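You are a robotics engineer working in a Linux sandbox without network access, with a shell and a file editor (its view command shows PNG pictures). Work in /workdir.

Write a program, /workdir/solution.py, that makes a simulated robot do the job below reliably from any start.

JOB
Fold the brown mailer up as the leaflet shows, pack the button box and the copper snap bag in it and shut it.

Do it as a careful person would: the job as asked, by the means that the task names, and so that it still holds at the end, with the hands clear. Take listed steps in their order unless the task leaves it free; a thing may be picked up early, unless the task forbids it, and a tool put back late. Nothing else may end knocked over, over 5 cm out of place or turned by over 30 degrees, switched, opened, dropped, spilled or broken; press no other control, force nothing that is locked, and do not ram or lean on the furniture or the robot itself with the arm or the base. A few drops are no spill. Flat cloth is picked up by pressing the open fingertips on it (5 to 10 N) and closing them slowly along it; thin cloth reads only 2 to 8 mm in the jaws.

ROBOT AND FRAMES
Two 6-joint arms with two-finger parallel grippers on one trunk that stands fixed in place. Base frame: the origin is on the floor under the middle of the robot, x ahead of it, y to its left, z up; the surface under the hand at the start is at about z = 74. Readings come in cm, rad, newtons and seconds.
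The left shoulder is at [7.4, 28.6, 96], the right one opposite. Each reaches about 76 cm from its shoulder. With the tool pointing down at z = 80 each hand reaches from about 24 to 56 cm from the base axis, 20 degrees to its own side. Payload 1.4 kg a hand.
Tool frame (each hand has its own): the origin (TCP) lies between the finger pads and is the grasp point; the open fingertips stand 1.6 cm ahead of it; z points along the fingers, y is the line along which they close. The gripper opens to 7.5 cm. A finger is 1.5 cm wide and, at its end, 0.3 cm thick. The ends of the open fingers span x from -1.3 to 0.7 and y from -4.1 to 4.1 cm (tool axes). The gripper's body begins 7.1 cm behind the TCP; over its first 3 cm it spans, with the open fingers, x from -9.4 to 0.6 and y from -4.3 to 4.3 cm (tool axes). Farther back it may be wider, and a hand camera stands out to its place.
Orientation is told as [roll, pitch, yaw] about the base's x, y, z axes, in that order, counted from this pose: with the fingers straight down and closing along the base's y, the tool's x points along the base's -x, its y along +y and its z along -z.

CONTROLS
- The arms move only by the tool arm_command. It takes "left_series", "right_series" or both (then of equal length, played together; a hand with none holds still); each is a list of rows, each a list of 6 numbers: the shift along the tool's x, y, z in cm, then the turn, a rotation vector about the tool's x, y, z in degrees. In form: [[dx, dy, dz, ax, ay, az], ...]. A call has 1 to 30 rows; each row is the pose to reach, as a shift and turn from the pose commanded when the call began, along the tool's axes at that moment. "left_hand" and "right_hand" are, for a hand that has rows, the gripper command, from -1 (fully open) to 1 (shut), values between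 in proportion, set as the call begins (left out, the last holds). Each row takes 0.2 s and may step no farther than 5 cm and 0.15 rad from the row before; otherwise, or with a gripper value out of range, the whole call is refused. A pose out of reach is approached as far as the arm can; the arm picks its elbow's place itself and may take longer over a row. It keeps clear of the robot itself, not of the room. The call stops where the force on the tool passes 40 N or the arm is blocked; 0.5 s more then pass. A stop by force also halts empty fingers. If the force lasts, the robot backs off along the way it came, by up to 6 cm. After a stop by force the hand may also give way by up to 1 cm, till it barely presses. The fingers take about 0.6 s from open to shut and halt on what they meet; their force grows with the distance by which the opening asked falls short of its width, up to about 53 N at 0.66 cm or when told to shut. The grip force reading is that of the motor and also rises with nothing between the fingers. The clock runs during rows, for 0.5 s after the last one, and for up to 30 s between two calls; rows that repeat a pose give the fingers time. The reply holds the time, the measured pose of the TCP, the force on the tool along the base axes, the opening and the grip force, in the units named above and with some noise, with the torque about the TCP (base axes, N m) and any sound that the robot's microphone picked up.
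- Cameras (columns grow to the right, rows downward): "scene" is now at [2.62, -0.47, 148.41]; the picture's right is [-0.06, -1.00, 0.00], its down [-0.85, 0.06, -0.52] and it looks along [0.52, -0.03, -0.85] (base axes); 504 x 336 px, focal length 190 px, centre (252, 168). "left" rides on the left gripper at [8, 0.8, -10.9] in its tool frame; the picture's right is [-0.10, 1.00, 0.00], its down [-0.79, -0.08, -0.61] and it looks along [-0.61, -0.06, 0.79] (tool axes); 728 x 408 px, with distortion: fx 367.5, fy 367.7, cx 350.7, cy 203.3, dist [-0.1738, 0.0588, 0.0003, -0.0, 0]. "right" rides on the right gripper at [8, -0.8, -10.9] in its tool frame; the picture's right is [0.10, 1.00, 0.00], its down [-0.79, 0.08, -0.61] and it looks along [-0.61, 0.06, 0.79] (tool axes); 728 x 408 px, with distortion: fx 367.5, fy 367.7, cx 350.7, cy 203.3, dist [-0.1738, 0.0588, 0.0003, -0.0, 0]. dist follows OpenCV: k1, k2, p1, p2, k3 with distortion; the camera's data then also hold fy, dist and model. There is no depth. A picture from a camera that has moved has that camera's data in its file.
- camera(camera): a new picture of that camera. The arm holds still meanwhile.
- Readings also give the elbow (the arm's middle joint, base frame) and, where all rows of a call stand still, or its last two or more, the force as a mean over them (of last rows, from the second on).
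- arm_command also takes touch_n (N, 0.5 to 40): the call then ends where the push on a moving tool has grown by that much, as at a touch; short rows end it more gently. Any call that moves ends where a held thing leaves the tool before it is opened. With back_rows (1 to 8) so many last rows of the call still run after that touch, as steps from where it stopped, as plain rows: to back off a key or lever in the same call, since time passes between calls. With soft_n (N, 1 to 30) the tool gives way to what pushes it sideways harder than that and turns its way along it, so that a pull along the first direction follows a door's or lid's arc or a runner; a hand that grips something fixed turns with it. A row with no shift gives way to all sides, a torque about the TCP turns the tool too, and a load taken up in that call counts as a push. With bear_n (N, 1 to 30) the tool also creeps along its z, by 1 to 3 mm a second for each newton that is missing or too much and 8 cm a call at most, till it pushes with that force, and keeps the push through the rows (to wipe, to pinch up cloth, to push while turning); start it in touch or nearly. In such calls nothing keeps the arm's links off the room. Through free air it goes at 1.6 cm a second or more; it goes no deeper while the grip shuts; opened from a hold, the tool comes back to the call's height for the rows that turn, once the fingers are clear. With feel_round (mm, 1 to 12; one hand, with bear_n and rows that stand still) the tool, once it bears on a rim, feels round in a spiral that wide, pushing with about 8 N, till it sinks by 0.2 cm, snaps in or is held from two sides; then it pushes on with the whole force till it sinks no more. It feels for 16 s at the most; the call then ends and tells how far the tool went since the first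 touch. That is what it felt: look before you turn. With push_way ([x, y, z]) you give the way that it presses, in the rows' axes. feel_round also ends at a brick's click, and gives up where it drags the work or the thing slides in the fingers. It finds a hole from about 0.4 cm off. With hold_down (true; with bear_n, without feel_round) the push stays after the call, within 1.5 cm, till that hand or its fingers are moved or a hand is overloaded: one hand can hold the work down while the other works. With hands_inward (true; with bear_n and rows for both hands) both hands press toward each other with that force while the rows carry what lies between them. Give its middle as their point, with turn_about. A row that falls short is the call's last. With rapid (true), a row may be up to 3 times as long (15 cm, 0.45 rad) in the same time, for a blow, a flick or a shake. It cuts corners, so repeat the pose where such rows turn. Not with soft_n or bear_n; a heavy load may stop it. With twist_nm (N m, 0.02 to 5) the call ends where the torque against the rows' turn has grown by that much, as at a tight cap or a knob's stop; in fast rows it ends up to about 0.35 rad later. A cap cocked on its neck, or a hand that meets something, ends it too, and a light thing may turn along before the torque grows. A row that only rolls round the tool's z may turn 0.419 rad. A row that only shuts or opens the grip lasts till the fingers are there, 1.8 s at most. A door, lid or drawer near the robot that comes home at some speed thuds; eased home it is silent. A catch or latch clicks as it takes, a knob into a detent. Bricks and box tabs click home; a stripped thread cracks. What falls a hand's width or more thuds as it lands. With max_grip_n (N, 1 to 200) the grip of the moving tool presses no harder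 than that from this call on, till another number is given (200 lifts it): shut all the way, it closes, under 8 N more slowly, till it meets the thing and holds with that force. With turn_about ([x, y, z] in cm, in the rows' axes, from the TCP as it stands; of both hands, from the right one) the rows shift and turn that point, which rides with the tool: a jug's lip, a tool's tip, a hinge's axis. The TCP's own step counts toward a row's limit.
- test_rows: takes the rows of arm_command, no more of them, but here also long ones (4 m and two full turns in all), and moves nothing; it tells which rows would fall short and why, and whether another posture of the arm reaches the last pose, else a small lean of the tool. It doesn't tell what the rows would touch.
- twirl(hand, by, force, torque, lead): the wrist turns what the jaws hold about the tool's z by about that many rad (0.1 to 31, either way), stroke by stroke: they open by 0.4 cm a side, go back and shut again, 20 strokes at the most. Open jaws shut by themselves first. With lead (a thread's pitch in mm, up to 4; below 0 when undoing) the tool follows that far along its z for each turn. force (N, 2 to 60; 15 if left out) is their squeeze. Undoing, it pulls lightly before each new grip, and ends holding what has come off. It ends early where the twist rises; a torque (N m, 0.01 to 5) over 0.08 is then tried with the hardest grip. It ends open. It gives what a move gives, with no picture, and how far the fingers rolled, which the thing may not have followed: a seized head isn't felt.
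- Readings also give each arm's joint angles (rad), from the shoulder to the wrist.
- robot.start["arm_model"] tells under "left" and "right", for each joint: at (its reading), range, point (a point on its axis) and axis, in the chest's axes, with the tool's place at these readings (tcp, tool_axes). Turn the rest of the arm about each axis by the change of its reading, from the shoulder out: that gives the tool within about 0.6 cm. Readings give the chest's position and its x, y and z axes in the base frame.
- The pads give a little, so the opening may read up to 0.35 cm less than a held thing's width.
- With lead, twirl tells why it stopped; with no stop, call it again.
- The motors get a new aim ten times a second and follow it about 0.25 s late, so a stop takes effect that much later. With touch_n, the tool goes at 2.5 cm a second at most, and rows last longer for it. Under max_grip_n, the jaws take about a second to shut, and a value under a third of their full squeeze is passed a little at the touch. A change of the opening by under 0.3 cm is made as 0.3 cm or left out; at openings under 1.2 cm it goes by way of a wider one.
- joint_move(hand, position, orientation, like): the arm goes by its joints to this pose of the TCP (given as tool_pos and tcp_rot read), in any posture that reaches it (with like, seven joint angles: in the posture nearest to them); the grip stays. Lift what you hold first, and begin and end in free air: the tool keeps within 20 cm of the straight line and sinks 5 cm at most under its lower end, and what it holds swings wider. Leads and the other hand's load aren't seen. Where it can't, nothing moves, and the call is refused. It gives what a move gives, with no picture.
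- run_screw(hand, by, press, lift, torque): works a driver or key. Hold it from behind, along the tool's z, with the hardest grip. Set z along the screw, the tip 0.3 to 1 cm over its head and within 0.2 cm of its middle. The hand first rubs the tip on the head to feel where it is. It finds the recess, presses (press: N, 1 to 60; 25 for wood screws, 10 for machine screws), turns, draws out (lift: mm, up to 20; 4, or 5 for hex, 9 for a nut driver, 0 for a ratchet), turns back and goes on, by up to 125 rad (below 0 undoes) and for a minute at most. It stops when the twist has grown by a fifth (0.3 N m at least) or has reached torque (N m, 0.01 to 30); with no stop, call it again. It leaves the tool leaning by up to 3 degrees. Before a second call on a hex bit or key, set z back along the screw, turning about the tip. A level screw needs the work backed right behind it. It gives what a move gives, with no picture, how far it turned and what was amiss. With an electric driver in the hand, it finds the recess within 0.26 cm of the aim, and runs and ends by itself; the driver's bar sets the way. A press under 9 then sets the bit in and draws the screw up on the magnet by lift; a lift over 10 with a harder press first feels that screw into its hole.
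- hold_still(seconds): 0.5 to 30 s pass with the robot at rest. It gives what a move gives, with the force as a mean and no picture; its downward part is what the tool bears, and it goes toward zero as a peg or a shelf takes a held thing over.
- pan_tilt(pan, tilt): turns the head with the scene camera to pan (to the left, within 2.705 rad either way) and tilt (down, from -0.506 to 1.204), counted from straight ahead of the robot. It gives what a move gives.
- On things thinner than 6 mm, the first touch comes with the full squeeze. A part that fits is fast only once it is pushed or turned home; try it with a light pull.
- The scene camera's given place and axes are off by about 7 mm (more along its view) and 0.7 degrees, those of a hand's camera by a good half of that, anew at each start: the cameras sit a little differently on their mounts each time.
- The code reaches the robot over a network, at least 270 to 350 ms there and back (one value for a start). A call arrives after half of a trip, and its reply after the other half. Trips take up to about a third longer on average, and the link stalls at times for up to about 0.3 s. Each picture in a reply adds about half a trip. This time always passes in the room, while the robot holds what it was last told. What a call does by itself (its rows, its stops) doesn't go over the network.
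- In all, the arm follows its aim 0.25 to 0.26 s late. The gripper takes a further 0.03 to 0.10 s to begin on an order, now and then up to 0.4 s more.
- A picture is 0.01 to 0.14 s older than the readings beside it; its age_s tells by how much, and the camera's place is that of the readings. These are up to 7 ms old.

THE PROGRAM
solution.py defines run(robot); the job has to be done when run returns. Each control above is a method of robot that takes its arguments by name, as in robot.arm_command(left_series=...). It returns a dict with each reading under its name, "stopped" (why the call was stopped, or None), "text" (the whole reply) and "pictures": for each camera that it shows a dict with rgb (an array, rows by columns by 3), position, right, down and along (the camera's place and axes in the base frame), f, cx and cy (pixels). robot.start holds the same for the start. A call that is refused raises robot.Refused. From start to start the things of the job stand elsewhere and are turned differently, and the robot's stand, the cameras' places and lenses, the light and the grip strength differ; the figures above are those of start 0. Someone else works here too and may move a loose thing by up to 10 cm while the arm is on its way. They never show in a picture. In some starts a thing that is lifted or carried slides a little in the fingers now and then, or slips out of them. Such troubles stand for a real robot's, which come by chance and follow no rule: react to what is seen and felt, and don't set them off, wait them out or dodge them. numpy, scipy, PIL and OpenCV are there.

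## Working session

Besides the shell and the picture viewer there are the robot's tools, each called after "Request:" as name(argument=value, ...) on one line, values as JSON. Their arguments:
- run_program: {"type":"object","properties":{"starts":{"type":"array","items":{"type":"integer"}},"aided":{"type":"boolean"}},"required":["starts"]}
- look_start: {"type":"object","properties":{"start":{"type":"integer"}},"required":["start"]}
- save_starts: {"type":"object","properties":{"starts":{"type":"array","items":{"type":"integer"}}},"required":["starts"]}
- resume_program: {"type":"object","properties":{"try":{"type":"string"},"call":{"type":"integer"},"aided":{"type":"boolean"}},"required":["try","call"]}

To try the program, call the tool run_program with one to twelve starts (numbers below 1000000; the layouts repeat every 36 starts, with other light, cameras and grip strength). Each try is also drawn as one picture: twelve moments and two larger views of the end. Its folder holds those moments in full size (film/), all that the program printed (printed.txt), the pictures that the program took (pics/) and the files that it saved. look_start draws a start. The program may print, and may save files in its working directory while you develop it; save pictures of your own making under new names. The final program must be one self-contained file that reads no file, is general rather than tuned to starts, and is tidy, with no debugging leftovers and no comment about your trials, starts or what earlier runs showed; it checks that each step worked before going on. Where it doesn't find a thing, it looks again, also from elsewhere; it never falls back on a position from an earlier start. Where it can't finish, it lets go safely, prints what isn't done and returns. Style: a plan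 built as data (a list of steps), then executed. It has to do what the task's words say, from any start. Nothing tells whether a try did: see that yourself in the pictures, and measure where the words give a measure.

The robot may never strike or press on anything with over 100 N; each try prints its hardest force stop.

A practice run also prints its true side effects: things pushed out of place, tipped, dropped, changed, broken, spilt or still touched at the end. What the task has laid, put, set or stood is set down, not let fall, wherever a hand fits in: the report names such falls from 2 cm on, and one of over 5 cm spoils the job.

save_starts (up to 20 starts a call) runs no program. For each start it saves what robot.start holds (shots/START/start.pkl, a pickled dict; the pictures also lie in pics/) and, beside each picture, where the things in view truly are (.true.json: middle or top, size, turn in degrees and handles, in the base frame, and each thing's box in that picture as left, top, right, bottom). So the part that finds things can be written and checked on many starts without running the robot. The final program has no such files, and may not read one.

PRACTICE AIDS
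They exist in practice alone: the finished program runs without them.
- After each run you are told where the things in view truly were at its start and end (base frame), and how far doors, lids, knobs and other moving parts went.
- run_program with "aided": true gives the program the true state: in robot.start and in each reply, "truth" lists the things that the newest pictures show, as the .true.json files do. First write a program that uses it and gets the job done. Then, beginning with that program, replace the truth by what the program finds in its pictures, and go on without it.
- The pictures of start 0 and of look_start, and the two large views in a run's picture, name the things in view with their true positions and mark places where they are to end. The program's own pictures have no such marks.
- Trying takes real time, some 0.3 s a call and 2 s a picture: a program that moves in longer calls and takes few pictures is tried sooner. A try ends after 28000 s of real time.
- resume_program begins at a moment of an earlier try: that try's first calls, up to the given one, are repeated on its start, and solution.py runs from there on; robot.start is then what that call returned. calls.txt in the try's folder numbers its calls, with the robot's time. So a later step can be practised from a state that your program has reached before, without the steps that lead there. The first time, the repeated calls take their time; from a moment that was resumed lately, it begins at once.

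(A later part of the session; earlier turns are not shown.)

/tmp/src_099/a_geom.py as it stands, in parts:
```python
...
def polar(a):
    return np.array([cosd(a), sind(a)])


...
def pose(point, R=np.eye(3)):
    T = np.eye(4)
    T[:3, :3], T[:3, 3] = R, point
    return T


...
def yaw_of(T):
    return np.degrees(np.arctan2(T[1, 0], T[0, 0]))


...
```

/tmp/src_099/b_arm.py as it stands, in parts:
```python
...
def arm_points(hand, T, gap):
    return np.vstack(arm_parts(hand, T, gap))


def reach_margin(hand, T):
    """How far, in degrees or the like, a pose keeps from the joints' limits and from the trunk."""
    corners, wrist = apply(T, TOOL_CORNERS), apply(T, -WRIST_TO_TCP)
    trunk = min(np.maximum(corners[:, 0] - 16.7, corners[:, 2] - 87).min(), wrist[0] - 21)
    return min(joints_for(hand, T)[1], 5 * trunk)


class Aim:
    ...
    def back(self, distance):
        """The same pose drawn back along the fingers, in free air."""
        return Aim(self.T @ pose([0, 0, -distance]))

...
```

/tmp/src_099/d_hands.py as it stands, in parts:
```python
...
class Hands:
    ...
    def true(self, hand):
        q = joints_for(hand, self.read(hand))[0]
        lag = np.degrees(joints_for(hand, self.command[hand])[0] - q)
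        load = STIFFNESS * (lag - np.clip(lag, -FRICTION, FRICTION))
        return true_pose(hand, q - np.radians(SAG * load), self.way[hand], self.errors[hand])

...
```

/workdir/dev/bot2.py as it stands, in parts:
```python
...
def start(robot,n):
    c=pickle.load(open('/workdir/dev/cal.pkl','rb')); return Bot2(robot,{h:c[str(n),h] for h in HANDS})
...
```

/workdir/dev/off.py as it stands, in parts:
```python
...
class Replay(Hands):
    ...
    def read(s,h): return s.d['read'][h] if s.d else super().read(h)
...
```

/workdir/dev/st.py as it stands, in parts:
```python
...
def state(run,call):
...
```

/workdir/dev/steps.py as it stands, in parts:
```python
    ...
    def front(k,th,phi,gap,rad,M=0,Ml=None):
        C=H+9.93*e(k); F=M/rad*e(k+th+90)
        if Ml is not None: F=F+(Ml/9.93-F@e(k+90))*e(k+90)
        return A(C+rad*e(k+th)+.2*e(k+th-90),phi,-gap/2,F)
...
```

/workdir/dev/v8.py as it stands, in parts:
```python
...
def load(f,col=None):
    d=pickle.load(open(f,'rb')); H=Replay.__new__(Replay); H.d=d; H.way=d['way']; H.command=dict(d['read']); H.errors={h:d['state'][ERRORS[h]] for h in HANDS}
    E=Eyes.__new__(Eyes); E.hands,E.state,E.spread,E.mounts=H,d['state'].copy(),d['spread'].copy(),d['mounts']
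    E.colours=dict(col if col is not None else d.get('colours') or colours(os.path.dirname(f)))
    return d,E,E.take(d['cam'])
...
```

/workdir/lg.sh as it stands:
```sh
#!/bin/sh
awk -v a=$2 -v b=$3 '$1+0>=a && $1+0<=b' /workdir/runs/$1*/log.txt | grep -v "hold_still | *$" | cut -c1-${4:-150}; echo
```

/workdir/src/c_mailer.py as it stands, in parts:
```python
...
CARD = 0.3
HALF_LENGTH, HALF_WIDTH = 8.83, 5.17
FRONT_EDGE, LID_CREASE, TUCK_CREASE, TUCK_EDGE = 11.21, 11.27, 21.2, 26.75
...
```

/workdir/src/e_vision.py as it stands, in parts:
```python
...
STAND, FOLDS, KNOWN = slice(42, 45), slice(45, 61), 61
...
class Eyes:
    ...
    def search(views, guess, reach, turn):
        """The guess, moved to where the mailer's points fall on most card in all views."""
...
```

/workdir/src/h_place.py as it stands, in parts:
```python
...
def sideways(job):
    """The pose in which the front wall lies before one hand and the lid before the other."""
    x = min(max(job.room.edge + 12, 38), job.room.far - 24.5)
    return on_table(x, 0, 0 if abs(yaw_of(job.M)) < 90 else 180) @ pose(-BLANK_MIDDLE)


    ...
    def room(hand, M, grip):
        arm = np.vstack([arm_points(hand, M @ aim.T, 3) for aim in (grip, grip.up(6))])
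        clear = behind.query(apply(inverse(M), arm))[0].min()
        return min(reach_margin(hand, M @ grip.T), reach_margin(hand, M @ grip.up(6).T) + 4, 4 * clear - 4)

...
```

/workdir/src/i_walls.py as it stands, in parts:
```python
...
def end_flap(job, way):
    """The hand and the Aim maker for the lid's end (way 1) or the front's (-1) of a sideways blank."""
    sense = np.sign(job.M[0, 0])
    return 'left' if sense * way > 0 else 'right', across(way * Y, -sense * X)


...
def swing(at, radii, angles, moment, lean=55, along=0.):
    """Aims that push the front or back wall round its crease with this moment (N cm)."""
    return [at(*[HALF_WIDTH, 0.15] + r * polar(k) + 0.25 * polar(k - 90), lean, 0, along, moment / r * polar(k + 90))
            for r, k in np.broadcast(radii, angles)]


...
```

```bash
cd /workdir && head -c 600 runs/102_start163/printed.txt; ls runs/102_start163 | head -8; ./lg.sh 102_start163 36 215 220
```

```text
[25] edge 20 far 61 M 40.4,11.4,137.4 G 0.0,-0.1,-0.6
The mailer is folded, packed and shut.
last: [552] press lid home: 91 88 off 0.0,-0.3,-1.3 {'tu': -11, 'Lfrea': 156, 'Rfrea': 156}  t=1317
calls.txt
film
film.png
log.txt
p001_scene.pkl
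p002_left.pkl
p003_right.pkl
p004_left.pkl
37 77 l16 0.1,-12.7,4.0 e0.1,0.3,0.0 g0.0 F5 r16 -9.3,22.5,3.9 e0.2,-0.1,-0.1 g0.0 F3 |  
38 80 l12 0.1,-11.8,-0.1 e0.1,-1.0,-0.1 g0.0 F10 r12 -8.0,21.3,0.2 e-0.1,-0.2,0.2 g0.0 F7 | M=40.5,11.9,137.0 
39 85 l16 7.4,-1.6,-0.1 e0.9,-0.3,-0.1 g0.0 F7 r16 -19.4,18.5,0.3 e1.7,1.4,0.3 g0.0 F12 | M=35.0,6.5,177.0 
40 87 l6 -0.2,-13.3,5.2 e-0.2,-0.3,0.2 g0.0 F2 r6 -9.4,22.7,5.1 e0.1,0.1,0.1 g0.0 F3 |  
41 90 l11 5.2,-12.6,26.2 e0.2,0.0,-0.0 g0.0 F4 r11 4.9,24.5,26.1 e-0.1,-0.0,-0.1 g0.0 F4 |  
46 98 r11 2.8,23.6,2.9 e0.3,-0.0,-0.1 g7.5 F2 |  
47 100 r7 3.0,23.7,0.3 e0.5,0.0,0.2 g7.5 F22 |  
48 102 r9 3.0,23.5,0.4 e0.5,0.3,0.2 g6.9 F21 | M=35.0,6.4,177.0 
49 105 r10 3.0,22.2,2.4 e0.5,-0.1,-0.0 g5.0 F13 | tu=20 M=35.0,6.3,177.0 
50 107 r3 2.8,23.3,3.3 e0.3,0.6,0.5 g7.5 F5 | M=35.0,6.2,177.0 
51 109 r8 2.5,23.7,7.1 e-0.0,0.0,0.1 g7.5 F6 |  
52 112 l11 4.2,-12.0,26.4 e0.1,0.0,0.2 g0.0 F2 r11 2.2,25.2,26.2 e-0.1,0.1,0.1 g7.5 F2 |  
53 114 l2 4.2,-12.0,26.4 e0.1,0.0,0.2 g0.0 F1 r2 2.2,25.3,26.3 e-0.1,0.1,0.2 g0.0 F2 |  
58 123 l11 3.2,-8.2,2.8 e0.2,-0.1,-0.0 g7.5 F2 |  
59 125 l7 3.3,-8.2,0.1 e0.3,-0.1,-0.0 g7.5 F19 |  
60 128 l9 3.4,-8.1,0.1 e0.4,-0.4,-0.0 g6.9 F19 | M=35.0,6.3,177.0 
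61 130 l10 3.3,-6.8,2.4 e0.3,-0.1,-0.0 g5.5 F13 | fr=13 M=35.1,6.2,177.0 
62 132 l3 3.0,-7.6,3.1 e0.0,-0.5,0.3 g7.5 F7 |  
63 134 l8 2.8,-8.2,7.1 e-0.2,-0.1,0.1 g7.5 F4 |  
64 138 l11 4.1,-12.2,26.2 e-0.0,0.0,0.1 g7.5 F4 r11 2.1,25.0,26.5 e-0.2,0.1,0.3 g0.0 F1 |  
65 139 l2 4.1,-12.3,26.4 e0.0,-0.0,0.3 g0.0 F3 r2 2.1,25.0,26.5 e-0.2,0.1,0.3 g0.0 F1 |  
70 147 l11 3.2,-8.0,4.1 e0.2,-0.0,-0.0 g7.5 F2 |  
71 150 l8 3.4,-8.0,0.1 e0.4,-0.0,-0.0 g7.5 F19 |  
72 152 l9 3.5,-7.9,0.1 e0.5,-0.4,-0.0 g7.0 F20 | fr=14 M=35.1,6.3,177.0 
73 155 l10 3.4,-6.9,2.5 e0.4,-0.4,0.1 g5.6 F13 | fr=57 M=35.1,5.6,177.0 
74 157 l3 3.2,-7.8,3.2 e0.2,-0.8,0.3 g7.5 F5 | fr=28 M=35.1,5.7,177.0 
75 159 l8 3.0,-8.0,7.1 e-0.0,0.0,0.1 g7.5 F6 |  
76 162 l11 4.2,-12.3,26.4 e0.0,-0.0,0.2 g7.5 F3 r11 2.0,25.0,26.6 e-0.2,0.1,0.4 g0.0 F2 |  
77 164 l2 4.2,-12.3,26.5 e0.0,-0.0,0.3 g0.0 F1 r2 2.0,25.0,26.6 e-0.2,0.1,0.5 g0.0 F1 |  
82 173 r16 0.2,5.7,6.3 e0.2,0.2,-0.2 g0.0 F4 |  
83 176 r10 0.1,2.4,0.7 e0.1,-0.1,0.3 g0.0 F17 |  
84 178 l9 2.4,-14.2,6.8 e0.1,-0.2,-0.2 g0.0 F2 |  
85 181 l9 2.4,-10.0,0.6 e0.1,-0.1,-0.0 g0.0 F3 |  
86 184 l9 2.6,-2.3,3.3 e0.3,-0.4,-0.4 g0.0 F7 | fr=134 
87 185 l3 2.7,-1.7,3.0 e0.4,0.0,-0.2 g0.0 F15 | fr=141 Lfrea=-12 Rfrea=-12 
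88 190 r17 -0.0,28.6,4.4 e-0.0,0.3,1.9 g0.0 F1 | fr=133 Lfrea=-3 Rfrea=-3 M=34.9,4.8,177.0 stopped in row 17 (right hand): the arm was blocked (forearm
89 191 l1 2.7,-1.6,3.3 e-0.0,-0.1,-0.1 g0.0 F4 |  
90 192 l3 2.7,-1.5,3.5 e-0.0,-0.0,0.1 g2.0 F4 | fr=137 Lfrea=-4 Rfrea=-4 
91 195 l7 2.6,-6.6,9.9 e-0.1,0.2,-0.2 g2.0 F2 | fr=82 M=34.9,4.3,177.0 
92 196 r1 0.0,28.5,4.3 e0.1,-0.1,-0.2 g0.0 F2 |  
93 197 r3 0.0,28.6,4.2 e0.1,-0.0,-0.2 g2.0 F4 |  
94 200 r7 -0.1,33.6,12.0 e-0.1,0.1,0.1 g2.0 F3 |  
95 203 l13 4.5,-12.0,25.9 e0.3,0.7,-0.3 g2.0 F3 r13 2.3,24.4,26.3 e0.0,0.0,0.1 g2.0 F3 |  
96 205 l2 4.6,-12.2,26.0 e0.4,0.6,-0.2 g0.0 F1 r2 2.3,24.5,26.5 e0.1,0.1,0.3 g0.0 F2 |  
101 216 r15 0.3,5.7,6.4 e0.3,0.2,-0.1 g0.0 F2 |  
102 218 r10 0.3,2.5,0.7 e0.3,-0.0,0.3 g0.0 F14 |  
103 221 l10 2.4,-14.1,6.5 e0.1,-0.1,-0.5 g0.0 F2 |  
104 224 l9 2.2,-10.4,-0.1 e-0.1,-0.5,-0.7 g0.0 F6 |  
105 227 l9 2.4,-2.1,3.2 e0.1,-0.2,-0.5 g0.0 F8 | fr=138 Lfrea=-6 Rfrea=-6 
106 228 l3 2.5,-1.6,2.9 e0.2,0.2,-0.3 g0.0 F16 | fr=144 Lfrea=-19 Rfrea=-19 
107 232 r17 -3.2,28.9,3.8 e-3.2,0.6,1.3 g0.0 F10 | fr=146 Lfrea=-23 Rfrea=-23 
108 234 r5 -4.8,26.8,1.1 e-4.8,2.4,0.5 g0.0 F11 | fr=147 tu=12 Lfrea=-25 Rfrea=-25 M=34.8,4.4,177.0 
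109 241 r28 0.1,-0.6,16.4 e0.1,-0.1,-0.0 g0.0 F3 | fr=149 Lfrea=-30 Rou=1 Rfrea=-30 M=34.5,4.7,173.0 
110 246 hold_still | fr=150 Lfrea=-32 Rfrea=-32 
111 249 r14 0.5,22.0,4.9 e0.5,-0.0,-0.1 g0.0 F5 | tu=21 Lfrea=-34 Rfrea=-34 
112 255 r25 0.9,1.5,0.6 e0.9,0.4,-2.6 g0.0 F11 | Lfrea=-41 Rfrea=-41 
113 264 hold_still | fr=154 Lfrea=-55 Rfrea=-55 
114 265 l2 2.7,-1.7,1.8 e0.4,-0.2,-1.1 g0.0 F24 r2 0.9,1.4,0.7 e0.9,0.3,-2.5 g0.0 F17 | fr=161 Lfrea=-77 Rfrea=-77 
115 274 hold_still | fr=162 Lfrea=-79 Rfrea=-79 
116 276 l4 2.4,-1.7,2.1 e0.1,-0.2,-0.9 g0.0 F3 r4 0.3,1.1,2.1 e0.3,0.0,-1.1 g0.0 F3 | fr=155 Lfrea=-62 Rou=0 Rfrea=-62 M=34.7,4.4,173.0 
117 279 l13 0.1,-14.3,8.4 e0.1,-0.3,-0.6 g0.0 F5 r13 0.1,14.0,8.9 e0.1,0.0,-0.1 g0.0 F2 | fr=97 Lfrea=-45 Rfrea=-45 M=35.0,3.5,173.0 
118 283 l12 4.1,-13.3,25.8 e0.2,0.9,-0.4 g0.0 F2 r12 2.3,22.9,26.2 e-0.0,0.0,0.1 g0.0 F3 |  
123 292 r16 0.2,5.5,6.3 e0.2,-0.0,-0.2 g0.0 F3 |  
124 295 r10 0.3,2.4,0.7 e0.3,-0.1,0.3 g0.0 F18 |  
125 298 l10 2.3,-14.3,6.5 e0.0,-0.3,-0.5 g0.0 F1 |  
126 301 l9 2.1,-10.3,-0.1 e-0.2,-0.4,-0.7 g0.0 F4 |  
127 304 l9 2.5,-2.0,2.9 e0.2,-0.0,-0.8 g0.0 F5 | fr=142 
128 305 l3 2.5,-1.6,1.8 e0.2,0.1,-1.5 g0.0 F11 | fr=158 Lfrea=-68 Rfrea=-68 
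129 309 r17 -0.5,28.3,3.2 e-0.5,0.0,0.7 g0.0 F5 | fr=160 Lfrea=-71 Rfrea=-71 
130 311 r5 -0.5,28.3,2.0 e-0.5,3.9,1.4 g0.0 F0 | fr=151 Lfrea=-52 Rfrea=-52 M=34.8,3.0,173.0 stopped in row 3 (right hand): the arm was blocked (hand on 
131 312 l1 2.7,-1.4,2.2 e-0.0,-0.1,-0.0 g0.0 F5 | Lfrea=-50 Rfrea=-50 
132 314 l3 2.7,-1.1,2.8 e-0.0,0.2,0.6 g1.9 F6 | fr=153 Lfrea=-52 Rfrea=-52 
133 316 l7 2.5,-6.5,8.9 e-0.1,0.1,-0.2 g2.0 F2 | fr=97 Lfrea=-45 Rfrea=-45 
134 317 r1 -0.6,28.2,2.0 e-0.0,-0.1,0.0 g0.0 F4 |  
135 318 r3 -0.6,28.2,2.0 e-0.0,-0.1,0.0 g2.0 F1 |  
136 321 r7 -0.5,33.3,9.5 e-0.0,0.1,0.1 g2.0 F2 |  
137 324 l10 5.4,-13.8,26.0 e0.4,0.9,-0.2 g2.0 F2 r10 0.9,22.3,26.2 e-0.0,0.0,0.1 g2.0 F3 |  
138 326 l2 5.4,-13.8,26.0 e0.4,0.8,-0.1 g0.0 F2 r2 1.0,22.3,26.3 e-0.0,0.0,0.1 g0.0 F2 |  
143 337 r16 0.1,5.6,6.4 e0.1,0.1,-0.1 g0.0 F2 |  
144 340 r10 0.2,2.4,0.7 e0.2,-0.1,0.3 g0.0 F16 |  
145 343 l10 2.2,-14.2,6.4 e-0.1,-0.2,-0.6 g0.0 F3 |  
146 346 l9 2.3,-10.4,-0.0 e-0.0,-0.5,-0.6 g0.0 F3 |  
147 348 l9 2.6,-1.9,2.9 e0.3,0.1,-0.8 g0.0 F5 | fr=143 
148 350 l3 2.5,-1.5,1.8 e0.2,0.2,-1.4 g0.0 F11 | fr=158 Lfrea=-68 Rfrea=-68 
149 354 r17 -0.7,28.1,3.2 e-0.7,-0.2,0.7 g0.0 F7 | fr=160 Lfrea=-70 Rfrea=-70 
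150 355 r5 -1.3,28.1,1.8 e-1.3,3.7,1.2 g0.0 F3 | fr=152 Lfrea=-54 Rfrea=-54 M=34.6,2.5,173.0 stopped in row 4 (right hand): the arm was blocked (hand on 
151 356 l1 2.7,-1.3,2.2 e-0.0,-0.0,-0.1 g0.0 F4 | Lfrea=-52 Rfrea=-52 
152 358 l3 2.7,-1.0,2.9 e0.0,0.3,0.6 g1.9 F5 | fr=154 Lfrea=-54 Rfrea=-54 M=34.6,2.6,173.0 
153 360 l7 2.5,-6.5,9.0 e-0.2,-0.0,-0.2 g2.0 F2 | fr=97 Lfrea=-45 Rfrea=-45 
154 362 r1 -1.2,28.1,1.8 e0.0,-0.1,0.0 g0.0 F4 |  
155 363 r3 -1.2,28.1,1.8 e0.0,-0.1,0.0 g2.0 F3 |  
156 366 r7 -1.1,33.1,9.2 e-0.0,0.2,-0.1 g2.0 F3 |  
157 368 l9 4.9,-14.5,26.0 e0.0,0.8,-0.1 g2.0 F2 r9 1.0,21.7,26.2 e0.0,0.0,0.1 g2.0 F3 |  
158 370 l2 5.1,-14.5,26.2 e0.2,0.7,0.1 g0.0 F2 r2 1.1,21.7,26.4 e0.1,0.1,0.2 g0.0 F2 |  
163 381 r16 0.2,5.5,6.4 e0.2,-0.0,-0.1 g0.0 F3 |  
164 384 r10 0.2,2.5,0.7 e0.2,-0.0,0.3 g0.0 F15 |  
165 387 l10 2.3,-14.4,6.6 e0.0,-0.4,-0.4 g0.0 F1 |  
166 389 l9 2.2,-10.4,0.1 e-0.1,-0.5,-0.5 g0.0 F4 |  
167 392 l9 2.4,-2.0,2.9 e0.1,-0.1,-0.8 g0.0 F5 | fr=142 
168 394 l3 2.4,-1.6,1.8 e0.1,0.1,-1.5 g0.0 F12 | fr=158 Lfrea=-69 Rfrea=-69 
169 398 r17 0.1,28.4,5.1 e0.1,0.1,2.6 g0.0 F2 | fr=152 Lfrea=-54 Rfrea=-54 M=34.4,2.1,173.0 stopped in row 17 (right hand): the arm was blocked; the com
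170 399 l1 2.5,-1.3,2.1 e-0.1,-0.1,-0.0 g0.0 F3 | Lfrea=-52 Rfrea=-52 
171 401 l3 2.5,-1.1,2.8 e0.0,0.2,0.6 g1.9 F5 | fr=153 
172 403 l7 2.4,-6.6,9.0 e-0.2,-0.0,-0.2 g2.0 F4 | fr=97 Lfrea=-45 Rfrea=-45 
173 406 l10 5.1,-15.1,26.1 e0.3,0.6,-0.1 g2.0 F4 r10 0.8,21.3,26.4 e0.1,0.0,0.3 g0.0 F2 |  
174 408 l2 5.2,-15.1,26.1 e0.4,0.5,-0.0 g0.0 F2 r2 0.9,21.3,26.4 e0.1,-0.0,0.3 g0.0 F3 |  
179 420 l18 -3.9,-4.8,8.9 e0.1,-0.0,-0.7 g3.0 F7 r18 2.3,40.7,21.7 e-0.0,0.0,0.2 g0.0 F2 |  
180 421 l4 -4.0,-5.1,2.8 e-0.0,-0.3,-0.8 g3.0 F2 |  
181 423 l3 -3.9,-5.3,2.7 e0.1,-0.5,-0.9 g0.2 F2 | fr=93 M=34.3,1.8,174.0 
182 427 l16 -5.3,-9.9,3.3 e-0.1,-0.5,-0.5 g0.2 F8 | fr=91 M=37.0,6.0,-180.0 
183 428 l1 -4.2,-5.4,3.2 e-0.2,-0.7,-0.4 g0.2 F4 | fr=92 
184 430 l2 -4.2,-5.5,3.2 e-0.2,-0.7,-0.4 g3.0 F2 |  
185 431 l3 -4.2,-5.3,10.3 e-0.2,-0.5,-0.3 g3.0 F3 |  
186 436 l18 5.2,-11.9,26.2 e0.2,0.6,0.0 g3.0 F4 r18 5.0,24.5,26.2 e0.0,-0.1,0.0 g0.0 F3 |  
187 437 l2 5.4,-12.0,26.1 e0.4,0.6,-0.0 g0.0 F4 r2 5.0,24.5,26.2 e0.0,-0.1,0.0 g0.0 F3 |  
192 446 r14 0.3,5.5,6.5 e0.3,0.0,0.0 g0.0 F1 |  
193 448 r10 0.4,2.3,0.7 e0.4,-0.2,0.3 g0.0 F16 |  
194 451 l9 2.3,-14.3,6.9 e-0.0,-0.3,-0.1 g0.0 F2 |  
195 454 l9 2.2,-10.4,0.3 e-0.1,-0.5,-0.3 g0.0 F4 |  
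196 456 l9 2.5,-2.1,3.2 e0.2,-0.1,-0.5 g0.0 F4 | fr=138 
197 458 l3 2.5,-1.7,1.7 e0.2,0.0,-1.5 g0.0 F11 | fr=158 Lfrea=-69 Rfrea=-69 
198 462 r17 0.3,28.1,2.5 e0.3,-0.2,-0.0 g0.0 F3 | fr=160 tu=20 
199 464 r5 0.4,26.2,0.4 e0.4,1.8,-0.2 g0.0 F1 | fr=151 Lfrea=-52 Rfrea=-52 M=36.8,5.6,-180.0 stopped in row 5 (right hand): the force on the tool passed 
200 466 l4 2.6,-1.6,1.9 e0.3,0.2,-1.3 g0.0 F9 r4 -0.1,24.8,0.4 e-0.1,0.4,-0.2 g0.0 F5 | fr=154 ba=1 li=2 tu=23 Lfrea=-53 Rfrea=-53 M=36.8,5.7,-180.0 
201 472 r28 0.2,-0.8,16.9 e0.2,-0.3,0.5 g0.0 F6 | fr=157 ba=102 li=10 tu=26 Lfrea=-62 Rfrea=-62 M=36.9,5.7,-180.0 
202 477 hold_still | ba=104 li=9 tu=25 Lfrea=-63 Rfrea=-63 
203 481 r14 0.0,21.9,4.8 e0.0,-0.1,-0.2 g0.0 F3 | fr=158 ba=54 li=1 tu=22 Lfrea=-64 Rfrea=-64 
204 487 r25 0.2,1.3,3.6 e0.2,0.2,0.4 g0.0 F24 | fr=160 ba=142 li=-4 tu=21 Lbaea=-7 Lfrea=-69 Rbaea=-7 Rfrea=-69 M=37.0,6.1,-178.0 
205 496 hold_still | ba=145 li=-9 tu=20 Lbaea=-20 Lwi=-2 Rbaea=-20 Rwi=-2 M=37.0,6.2,-178.0 
206 497 l2 2.6,-1.9,1.6 e0.3,-0.4,-1.4 g0.0 F23 r2 0.3,1.0,3.4 e0.3,-0.1,0.2 g0.0 F26 | fr=161 ba=146 li=-10 Lbaea=-21 Lfrea=-71 Lwi=-6 Rbaea=-21 Rfrea=-71 Rwi=-6 
207 506 hold_still | fr=162 Lbaea=-24 Lfrea=-74 Lwi=-8 Rbaea=-24 Rfrea=-74 Rwi=-8 
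208 508 l4 2.5,-2.1,1.7 e0.2,-0.6,-1.2 g0.0 F3 r4 0.2,1.1,3.5 e0.2,0.0,0.3 g0.0 F3 | fr=156 ba=143 li=-5 Lbaea=-21 Lfrea=-63 Lwi=-1 Rbaea=-21 Rfrea=-63 Rwi=-1 
209 511 l13 0.1,-14.1,8.7 e0.1,-0.1,-0.3 g0.0 F4 r13 0.1,14.1,8.7 e0.1,0.1,-0.3 g0.0 F2 | fr=97 ba=87 li=-1 Lbaea=-11 Lfrea=-45 Rbaea=-11 Rfrea=-45 M=37.0,6.0,-178.0 
210 514 l11 5.4,-12.0,25.9 e0.2,0.6,-0.3 g0.0 F2 r11 5.9,24.4,26.2 e0.2,-0.1,0.0 g0.0 F2 |  
215 527 l20 -4.1,-4.7,9.0 e-0.1,-0.0,-0.6 g3.0 F11 r20 11.1,43.7,21.5 e-0.0,-0.0,0.0 g0.0 F3 |  
```

```bash
cd /workdir && ls runs/102_start163/film; ls runs/102_start163/*.png; cat dev/st.py; cat dev/slip2.py
```

```text
00_0s.png
01_70s.png
02_140s.png
03_264s.png
04_438s.png
05_549s.png
06_788s.png
07_936s.png
08_1060s.png
09_1176s.png
10_1250s.png
11_1318s.png
runs/102_start163/film.png
exec(open('/workdir/dev/off.py').read())
class Mock:
    class Refused(Exception): pass
    def __init__(s,T): s.T=dict(T); s.g={h:0 for h in HANDS}; s.t=0; s.worst=99; s.start=s.rep(); s.trace=[]
    def rep(s):
        r=dict(t=s.t,text='',stopped=None)
        for h in HANDS: r[h+'_tool_pos']=s.T[h][:3,3]; r[h+'_tcp_rot']=Rotation.from_matrix(s.T[h][:3,:3]@TOOL_DOWN).as_euler('xyz'); r[h+'_finger_gap']=s.g[h]
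        return r
    def hold_still(s,seconds): s.t+=seconds; return s.rep()
    def arm_command(s,**k):
        for h in HANDS:
            if h+'_series' in k:
                rows=k[h+'_series']; n=len(rows); P=[twist(np.array(r)) for r in rows]
                s.trace.append((h,[s.T[h]@b for b in P])); s.T[h]=s.T[h]@P[-1]
                if h+'_hand' in k: s.g[h]=max(3.75*(1-k[h+'_hand']),4.8*(k.get('max_grip_n')==18))
        s.t+=.2*n+.8; return s.rep()
def state(run,call):
    t=float([l for l in open(glob.glob(f'/workdir/runs/{run}')[0]+'/calls.txt') if l.startswith(f'{call} ')][0].split()[1])
    fs=[f for f in glob.glob('/workdir/dev/states/*') if abs(float(os.path.basename(f).split('_')[0])-t)<.06]
    S=[S for S in (pickle.load(open(f,'rb')) for f in sorted(fs,key=os.path.getmtime)) if S['D']['calls']==call][-1]
    J=Job.__new__(Job); J.hands=Hands(Mock(S['H']['command'])); vars(J.hands).update(S['H']); J.hands.goal={h:Aim(**a) for h,a in S['goal'].items()}
    J.eyes=Eyes.__new__(Eyes); vars(J.eyes).update(S['E']); J.eyes.hands=J.hands; J.items=make_items(); J.load=None; J.pressed=S['pressed']; J.tries=Counter()
    J.room=Room.__new__(Room); vars(J.room).update(S['room']); J.room.sheet=Sheet([50,0],np.array([35,75]),1)
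    for i,s in zip(J.items,S['items']): vars(i).update(s)
    J.D=S['D']; return J

_carry = carry
def carry(job, item, path, **options):
    yaw = D.setdefault('yaw0', round([t for t in job.hands.robot.start.get('truth') or [] if t['name'] == 'brown mailer'][0]['yaw'])) if job.hands.robot.start['t'] == 0 else SLIP_KEY
    name, shift, share = SLIPS.get(yaw, ('none', 0, 0))
    if name in item.name and D['tag'].startswith('pack') and options.get('shift') == shift and not D.get('slipped'):
        D['slipped'] = True; hand = item.hand; steps = in_step(job.hands.goal, {hand: path}, 1, 5)[hand]; k = max(1, int(share * len(steps)))
        job.hands.move({hand: steps[:k]}, shift=3); log('   SLIP')
        job.hands.move({hand: steps[k - 1:k] * 2}, {hand: item.gaps[1] + 0.5}, max_grip_n=200); job.hands.move({hand: steps[k - 1:k] * 3}, {hand: 0}, max_grip_n=18)
        path = steps[k - 1:k]
    _carry(job, item, path, **options)
SLIPS = {-127: ('box', 3, .5), -4: ('bag', 3, .5), -77: ('box', 2.5, .3), 138: ('bag', 2.5, .3), -115: ('box', 2.5, .7), -105: ('bag', 2.5, .7), -95: ('box', 2.5, 1), 14: ('bag', 2.5, 1)}
```

View /workdir/runs/102_start163/film/03_264s.png

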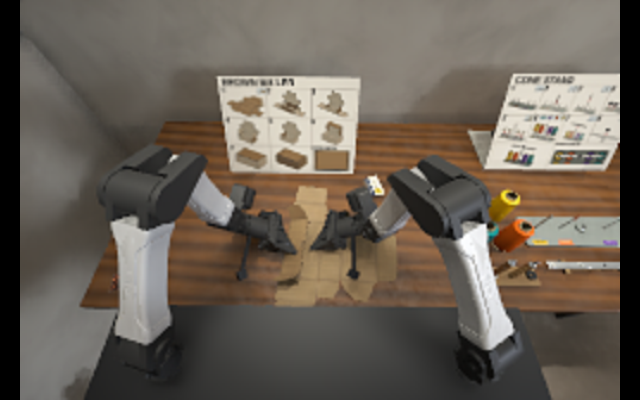

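View /workdir/runs/102_start163/film/00_0s.png

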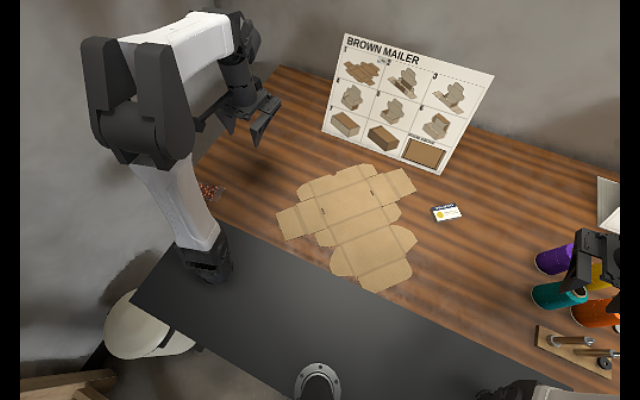

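```bash
cd /workdir && grep -h "edge" runs/*/printed.txt | head -0; for f in runs/09[0-9]*/printed.txt runs/10*/printed.txt; do s=$(echo $f | sed 's/.*start\([0-9]*\).*/\1/'); l=$(grep -o "edge [0-9]* far [0-9]* M [-0-9.,]*" $f | head -1); [ -n "$l" ] && echo "$((s%36)) $l"; done | sort -n | awk '!seen[$1]++'; ls shots | tr '\n' ' '
```

```text
0 edge 33 far 74 M 49.7,-8.7,99.0
1 edge 20 far 63 M 39.5,0.4,77.6
2 edge 21 far 63 M 30.0,5.6,-63.2
3 edge 21 far 63 M 29.9,4.7,-60.4
4 edge 21 far 63 M 39.1,11.3,-167.8
5 edge 24 far 68 M 34.4,-5.3,-85.2
6 edge 25 far 68 M 43.8,-6.9,68.6
7 edge 24 far 67 M 39.9,2.8,-96.8
8 edge 33 far 76 M 46.8,6.6,43.9
9 edge 23 far 66 M 38.7,-0.5,-116.5
10 edge 28 far 72 M 43.3,-7.2,-61.9
11 edge 24 far 68 M 39.0,4.7,47.1
12 edge 23 far 68 M 45.3,0.5,101.9
13 edge 20 far 64 M 31.7,-20.3,-135.7
14 edge 21 far 73 M 46.0,-5.1,-36.1
15 edge 28 far 72 M 43.9,-4.5,-126.5
16 edge 19 far 61 M 46.5,-4.9,88.0
17 edge 24 far 71 M 46.9,-6.2,-3.7
18 edge 23 far 70 M 39.5,1.8,-76.9
19 edge 20 far 61 M 40.4,11.4,137.4
20 edge 29 far 70 M 40.0,11.2,-115.2
21 edge 23 far 67 M 35.8,1.2,-105.1
22 edge 27 far 76 M 48.4,-5.6,-94.3
23 edge 21 far 62 M 30.3,-7.3,-95.1
24 edge 33 far 77 M 44.8,-5.3,-86.9
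25 edge 24 far 71 M 39.1,-0.9,59.0
26 edge 23 far 69 M 44.3,-2.8,14.0
27 edge 28 far 71 M 42.6,0.1,131.9
28 edge 29 far 76 M 44.8,-17.1,-39.6
29 edge 29 far 75 M 42.5,-1.0,-77.9
30 edge 28 far 73 M 46.6,2.8,-117.5
31 edge 24 far 70 M 45.5,10.9,17.5
32 edge 28 far 69 M 44.0,5.0,-148.7
33 edge 21 far 67 M 31.7,11.0,-68.4
34 edge 22 far 81 M 52.7,-17.4,65.1
35 edge 28 far 72 M 42.2,-5.8,-109.3
0 1 10 11 12 13 14 15 16 17 18 19 2 20 21 22 23 24 25 26 27 28 29 3 30 31 32 33 34 35 4 5 6 7 8 9 
```

```bash
cd /workdir && cat dev/off.py | head -20; cat > dev/y1.py <<'EOF'
exec(open('/workdir/dev/st.py').read())
import re as _re
runs={}
for f in sorted(glob.glob('/workdir/runs/09[0-9]*/printed.txt')+glob.glob('/workdir/runs/10*/printed.txt')):
    m=_re.search(r'\[(\d+)\] edge',open(f).read())
    if m: runs[int(_re.search(r'start(\d+)',f)[1])%36]=(f.split('/')[-2],int(m[1]))
pickle.dump(runs,open('/workdir/dev/surveys.pkl','wb'))
for L in sorted(runs):
    try: J=state(*runs[L])
    except Exception as e: print(L,runs[L],'no state',e); continue
    tree=cKDTree(J.room.obstacles); out=[]
    G=sideways(J)
    for dy in (-8,-4,0,4,8):
        M=pose(dy*Y)@G; J.eyes.state[STAND]=*M[:2,3],yaw_of(M)
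        (one,front),(two,back)=end_flap(J,-1),end_flap(J,1)
        aims=[(two,back(29,7,55)),(two,back(28,.6,55)),(one,front(14,7,55,0,2.3)),(one,front(12.5,.6,55,0,2.3))]
        c=min(tree.query(arm_points(h,M@a.T,0))[0].min() for h,a in aims)
        aims+=[(two,a) for a in swing(back,17.2,[110],0)+swing(back,5.3,[25,138],0)+[back(*[HALF_WIDTH, 0.15] + 5.1 * polar(143), 62)]]+[(one,front(*[HALF_WIDTH, 0.15] + 4.6 * polar(143), 62, 0, 2.3))]
        aims+=[(two,back(TUCK_EDGE-6.85,CARD,-30,3,2.5)),(one,front(FRONT_EDGE-6.85,CARD,-30,3,3))]
        r=[reach_margin(h,M@a.T) for h,a in aims]
        out.append(f'{c:5.1f}/{min(r):3.0f}({np.argmin(r):2d})')
    print(f'{L:2d}',runs[L][0],two,f'x={G[0,3]:.0f}',*out)
EOF
python3 dev/y1.py
```

```text
import pickle,glob,time,sys,os
exec(''.join(open(f).read() for f in sorted(glob.glob('/workdir/src/[a-y]_*.py'))))
np.set_printoptions(precision=2,suppress=True,linewidth=200)
def overlay(view,rgb,frames,reach=None,k=1):
    im=cv2.resize(rgb,None,fx=k,fy=k,interpolation=cv2.INTER_CUBIC); fr=cv2.resize(view.free,None,fx=k,fy=k)<.5; im[fr]=im[fr]//2+np.array([0,0,60],np.uint8)
    own,P,uv,n,on=view.edges(frames); pt=lambda q:tuple((((q+.5)*k-.5)*16).round().astype(int))
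    for q,o in zip(uv,on): cv2.circle(im,pt(q),14,(255,0,255) if o else (0,0,255),-1,cv2.LINE_AA,4)
    if reach:
        for q in view.match(frames,reach)[2]: cv2.circle(im,pt(q),10,(0,255,0),-1,cv2.LINE_AA,4)
    return im if view.camera=='scene' else im[::-1,::-1]
def sheet(ims,cols,out='v/a.png',k=1):
    h=max(i.shape[0] for i in ims); w=max(i.shape[1] for i in ims); W=np.zeros((h*((len(ims)+cols-1)//cols),w*cols,3),np.uint8)
    for i,im in enumerate(ims): W[i//cols*h:i//cols*h+im.shape[0],i%cols*w:i%cols*w+im.shape[1]]=im
    cv2.imwrite('/workdir/'+out,cv2.resize(W,None,fx=k,fy=k,interpolation=cv2.INTER_AREA)[...,::-1])
class Replay(Hands):
    def __init__(s,start):
        class R: pass
        r=R(); r.start=start; s.d=None; super().__init__(r)
    def load(s,f):
        s.d=pickle.load(open(f,'rb')); s.way=s.d['way']; s.command=dict(s.d['read']); return s.d
 0 098_start36 right x=45   8.5/-15(10)  12.5/ -0(10)  16.9/ 12(10)  20.5/ 10( 9)  19.8/ -8( 9)
 1 099_start73 left x=38   7.5/ 14( 9)  11.0/ 22( 9)  14.7/ 23(10)  13.7/ 16(10)  13.0/  6(10)
 2 099_start74 right x=38   1.9/  6(10)   4.7/ 16(10)   9.4/ 23(10)  14.4/ 22( 9)  15.1/ 14( 9)
 3 098_start39 left x=38   0.7/ 14( 9)   3.2/ 22( 9)   8.1/ 23(10)  11.8/ 16(10)  15.6/  6(10)
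 4 099_start76 right x=38   0.2/  6(10)   0.2/ 16(10)   1.0/ 23(10)   5.3/ 22( 9)   8.7/ 14( 9)
 5 099_start77 left x=38   1.7/ 14( 9)   6.2/ 22( 9)  10.9/ 23(10)  14.9/ 16(10)  17.0/  6(10)
 6 100_start78 left x=38   4.6/ 14( 9)   9.1/ 22( 9)  14.0/ 23(10)  19.3/ 16(10)  21.5/  6(10)
 7 100_start79 right x=38   1.9/  6(10)   4.7/ 16(10)   9.4/ 23(10)  14.4/ 22( 9)  15.1/ 14( 9)
 8 100_start80 left x=45   4.7/ -8( 9)   9.3/ 10( 9)  13.9/ 12(10)  16.4/ -0(10)  16.4/-15(10)
 9 100_start81 right x=38   2.8/  6(10)   6.7/ 16(10)  11.4/ 23(10)  16.4/ 22( 9)  16.9/ 14( 9)
10 100_start82 left x=40  19.0/ 11( 9)  22.4/ 19( 9)  23.2/ 21(10)  22.7/ 13(10)  22.1/  2(10)
11 100_start83 left x=38   0.3/ 14( 9)   0.7/ 22( 9)   4.6/ 23(10)   8.0/ 16(10)  11.7/  6(10)
12 098_start48 left x=41  12.0/  9( 9)  15.3/ 18( 9)  19.4/ 19(10)  21.3/ 11(10)  21.5/ -1(10)
13 100_start85 right x=38  16.2/  6(10)  17.6/ 16(10)  16.2/ 23(10)  13.2/ 22( 9)  12.2/ 14( 9)
14 100_start86 right x=38  16.2/  6(10)  17.6/ 16(10)  16.2/ 23(10)  13.2/ 22( 9)  12.2/ 14( 9)
15 102_start159 right x=40   0.2/  2(10)   1.0/ 13(10)   5.1/ 21(10)   8.9/ 19( 9)  12.7/ 11( 9)
16 099_start52 left x=40  19.0/ 11( 9)  22.4/ 19( 9)  23.2/ 21(10)  22.7/ 13(10)  22.1/  2(10)
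17 102_start161 right x=38   0.3/  6(10)   4.3/ 16(10)   8.8/ 23(10)  12.8/ 22( 9)  15.7/ 14( 9)
18 102_start162 left x=38   0.3/ 14( 9)   0.3/ 22( 9)   3.6/ 23(10)   7.2/ 16(10)  10.8/  6(10)
19 102_start163 right x=36   0.2/  9(10)   0.3/ 18(10)   1.6/ 25(10)   5.5/ 24( 9)   9.1/ 16( 9)
20 102_start164 right x=41   0.2/ -1(10)   0.2/ 11(10)   1.2/ 19(10)   5.1/ 18( 9)   8.9/  9( 9)
21 102_start165 right x=38   0.3/  6(10)   4.3/ 16(10)   8.8/ 23(10)  12.8/ 22( 9)  15.7/ 14( 9)
22 099_start58 right x=40  11.3/  2(10)  14.9/ 13(10)  19.1/ 21(10)  21.8/ 19( 9)  22.0/ 11( 9)
23 102_start167 right x=38   0.4/  7(10)   3.2/ 16(10)   7.1/ 24(10)  10.8/ 22( 9)  14.3/ 15( 9)
24 100_start96 left x=46  11.5/-10( 9)  15.4/  7( 9)  19.7/  9(10)  19.4/-10(10)  19.0/-21(10)
25 100_start97 right x=38   0.3/  6(10)   4.3/ 16(10)   8.8/ 23(10)  12.8/ 22( 9)  15.7/ 14( 9)
26 102_start170 left x=38  15.4/ 14( 9)  18.5/ 22( 9)  20.5/ 23(10)  20.4/ 16(10)  20.0/  6(10)
27 102_start171 right x=40   0.2/  2(10)   1.4/ 13(10)   5.8/ 21(10)   9.8/ 19( 9)  13.6/ 11( 9)
28 101_start136 left x=41  12.0/  9( 9)  15.3/ 18( 9)  19.4/ 19(10)  21.3/ 11(10)  21.5/ -1(10)
29 101_start137 left x=41  15.1/  9( 9)  18.8/ 18( 9)  20.1/ 19(10)  20.3/ 11(10)  20.2/ -1(10)
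30 101_start138 right x=40   4.9/  2(10)   7.8/ 13(10)  11.9/ 21(10)  16.6/ 19( 9)  19.1/ 11( 9)
31 102_start175 left x=38   0.3/ 14( 9)   3.2/ 22( 9)   7.2/ 23(10)  10.8/ 16(10)  14.6/  6(10)
32 102_start176 right x=40   0.2/  2(10)   1.2/ 13(10)   5.1/ 21(10)   8.9/ 19( 9)  12.7/ 11( 9)
33 102_start177 left x=38   0.7/ 14( 9)   5.1/ 22( 9)   9.5/ 23(10)  13.0/ 16(10)  16.8/  6(10)
34 100_start106 left x=45  10.7/ -8( 9)  14.5/ 10( 9)  18.9/ 12(10)  23.4/ -0(10)  23.0/-15(10)
35 100_start107 right x=41   0.2/ -1(10)   1.5/ 11(10)   5.8/ 19(10)   9.8/ 18( 9)  13.6/  9( 9)
```

```bash
cd /workdir && python3 - <<'EOF'
import json,glob
for L in range(36):
    T={}
    for f in glob.glob(f'shots/{L}/pics/*.true.json'):
        d=json.load(open(f)); d=d if isinstance(d,list) else d.get('things',d)
        for t in d: T[t['name']]=t
    out=[]
    for n,t in T.items():
        if 'mailer' in n or n in('button box','copper snap bag'): continue
        c=t.get('centre') or t.get('top') or t.get('middle')
        if c and abs(c[1])<54 and c[0]<62 and 'size' in t and t['size'][2]>4: out.append(f"{n}({c[0]:.0f},{c[1]:.0f};{t['size'][0]:.0f}x{t['size'][1]:.0f}x{t['size'][2]:.0f})")
    print(L,*out[:4])
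EOF
head -5 runs/102_start163/calls.txt; grep -c "" runs/102_start163/calls.txt; grep -h "stopped" runs/10[02]*/log.txt | grep -v "^>" | wc -l; grep  "stopped" runs/10[02]*/log.txt runs/099*/log.txt| grep -v ":>" | grep -v start163 | cut -c1-230
```

```text
0
1
2
3
4
5
6
7
8
9
10
11
12 knurled mast rod(32,-46;2x2x11) plain mast rod(32,-52;2x2x11) teal thread cone(42,-44;6x6x11) orange thread cone(42,-54;6x6x11)
13
14
15
16
17
18 knurled mast rod(32,-46;2x2x11) plain mast rod(32,-52;2x2x11) teal thread cone(42,-44;6x6x11) orange thread cone(42,-54;6x6x11)
19 knurled mast rod(26,-46;2x2x11) teal thread cone(36,-44;6x6x11) plain mast rod(26,-52;2x2x11) orange thread cone(36,-54;6x6x11)
20 knurled mast rod(36,-46;2x2x11) plain mast rod(36,-52;2x2x11) teal thread cone(46,-44;6x6x11) orange thread cone(46,-54;6x6x11)
21
22
23
24
25
26
27 knurled mast rod(36,-51;2x2x11) teal thread cone(46,-49;6x6x11) purple thread cone(56,-49;6x6x11)
28
29
30
31 knurled mast rod(32,-51;2x2x11) teal thread cone(42,-49;6x6x11) purple thread cone(51,-49;6x6x11)
32
33 knurled mast rod(26,-51;2x2x11) teal thread cone(36,-49;6x6x11) purple thread cone(46,-49;6x6x11)
34
35
1 1.4 s joint_move
2 2.7 s joint_move
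3 4.3 s pan_tilt
4 4.7 s camera
5 9.3 s arm_command
552
24
runs/100_start106/log.txt:396 928 r10 1.7,-3.3,7.0 e-0.3,0.6,0.7 g3.9 F2 | fr=89 li=86 tu=94 Rto=89 M=40.7,-0.4,-93.0 box=40.1,-2.8,75.2,-2.0 bag=40.7,4.1,75.4,-81.0 stopped in row 9 (right hand): the held thing left the tool;
runs/100_start107/log.txt:377 879 r10 1.6,-3.4,6.9 e-0.4,0.5,0.6 g3.9 F3 | fr=89 li=87 tu=93 M=42.1,0.2,-93.0 box=41.5,-2.3,75.2,-2.0 bag=42.3,4.3,75.4,-81.0 stopped in row 10 (right hand): the held thing left the tool
runs/100_start78/log.txt:81 167 r9 -3.3,-8.0,0.2 e-0.3,-0.4,0.0 g6.5 F1 | Lou=1 M=36.9,-6.2,8.0 stopped in row 4 (right hand): the force on the tool passed 
runs/100_start78/log.txt:390 894 hold_still | ba=90 li=89 tu=91 Lto=88 M=44.0,-0.5,-89.0 box=43.4,-3.0,75.2,180.0 bag=43.2,4.2,75.2,-80.0 stopped (right hand): the force on the tool passed its limit
runs/100_start79/log.txt:88 195 r20 0.2,26.1,0.2 e0.2,1.7,-0.4 g0.0 F2 | fr=135 tu=16 Lfrea=-2 Rfrea=-2 M=38.1,7.2,-168.0 stopped in row 20 (right hand): the force on the tool passed
runs/100_start80/log.txt:397 932 r5 0.4,-3.5,6.4 e0.4,-0.5,-0.2 g0.0 F3 |  stopped in row 5 (right hand): the force on the tool passed 
runs/100_start82/log.txt:366 846 r4 3.0,-5.1,8.1 e1.0,-1.2,-4.0 g3.9 F3 | M=42.0,-1.0,-94.0 box=41.6,-3.6,75.2,-3.0 bag=41.8,3.3,75.3,-81.0 stopped in row 3 (right hand): the held thing left the tool;
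runs/100_start82/log.txt:375 866 r5 0.3,-3.3,6.5 e0.3,-0.3,-0.1 g0.0 F1 | li=91 tu=88 Rin=91 M=41.8,-1.2,-93.0 box=41.4,-3.8,75.2,-2.0 bag=41.6,3.1,75.2,-81.0 stopped in row 5 (right hand): the force on the tool passed 
runs/100_start83/log.txt:375 849 r10 1.8,-2.7,8.2 e-0.2,1.2,1.9 g3.9 F1 | fr=89 li=72 tu=103 M=42.7,0.2,-90.0 box=42.5,-2.0,75.2,-180.0 stopped in row 4 (right hand): the held thing left the tool;
runs/100_start85/log.txt:376 864 r10 2.0,-2.7,8.3 e-0.0,1.2,2.0 g3.9 F0 | li=72 tu=103 M=42.8,0.6,-94.0 box=43.0,-2.0,75.2,-4.0 bag=43.2,4.5,75.3,-82.0 stopped in row 4 (right hand): the held thing left the tool;
runs/100_start96/log.txt:98 214 l20 -0.5,25.4,0.4 e-0.5,1.0,-0.2 g0.0 F1 | fr=132 ba=1 li=1 tu=26 Lfrea=0 Rfrea=0 M=44.4,-7.6,-8.0 stopped in row 20 (left hand): the force on the tool passed 
runs/102_start159/log.txt:89 189 r5 0.3,26.4,0.2 e0.3,2.0,-0.4 g0.0 F1 | fr=135 tu=13 Lfrea=-2 Rfrea=-2 M=39.0,4.6,-175.0 stopped in row 5 (right hand): the force on the tool passed 
runs/102_start159/log.txt:421 961 r10 1.6,-3.1,7.9 e-0.4,0.7,1.6 g3.9 F2 | li=78 tu=100 M=42.7,-0.6,-89.0 box=43.0,-2.7,75.2,-178.0 bag=43.0,4.5,75.3,-80.0 stopped in row 7 (right hand): the held thing left the tool;
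runs/102_start161/log.txt:278 645 r7 38.2,-1.9,0.5 e0.1,-0.1,-0.0 g7.5 F1 |  stopped in row 7 (right hand): the force on the tool passed 
runs/102_start162/log.txt:432 1005 r10 1.6,-3.0,8.6 e-0.4,0.9,2.3 g3.9 F2 | li=72 tu=103 M=41.7,-0.4,-93.0 box=41.8,-3.0,75.2,177.0 bag=42.4,3.6,75.2,-81.0 stopped in row 6 (right hand): the held thing left the tool;
runs/102_start164/log.txt:60 127 l9 3.2,-8.0,0.2 e0.2,-0.3,0.1 g6.7 F1 | M=41.3,7.0,-172.0 stopped in row 4 (left hand): the force on the tool passed i
runs/102_start167/log.txt:396 942 r2 2.0,2.4,14.2 e-0.0,-0.2,-0.2 g3.9 F0 | ba=91 li=8 tu=114 Rwi=95 stopped in row 2 (right hand): the held thing left the tool;
runs/102_start167/log.txt:399 949 r10 1.8,-2.8,8.4 e-0.2,1.1,2.2 g3.9 F1 | tu=104 M=43.5,-0.3,-93.0 box=42.3,-2.3,75.2,-4.0 bag=43.8,4.0,75.4,-81.0 stopped in row 5 (right hand): the held thing left the tool;
runs/102_start177/log.txt:392 921 r10 1.7,-3.4,7.0 e-0.3,0.4,0.7 g3.9 F3 | fr=89 li=86 tu=93 M=42.1,0.6,-94.0 box=42.6,-2.1,75.2,177.0 bag=42.5,4.3,75.3,-80.0 stopped in row 10 (right hand): the held thing left the tool
runs/099_start52/log.txt:387 905 r10 1.7,-2.7,8.6 e-0.3,1.1,2.3 g3.9 F1 | tu=104 M=43.3,-0.3,-91.0 box=43.0,-2.7,75.2,0.0 bag=43.0,3.5,75.4,-81.0 stopped in row 5 (right hand): the held thing left the tool;
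runs/099_start73/log.txt:398 929 r10 1.8,-3.1,8.3 e-0.2,0.8,2.0 g3.9 F1 | li=74 tu=102 M=43.9,-0.0,-90.0 box=43.9,-2.5,75.2,180.0 bag=43.3,3.8,75.2,-80.0 stopped in row 7 (right hand): the held thing left the tool;
runs/099_start76/log.txt:387 922 r5 0.6,-3.4,6.4 e0.6,-0.4,-0.2 g0.0 F2 | li=92 stopped in row 5 (right hand): the force on the tool passed 
```

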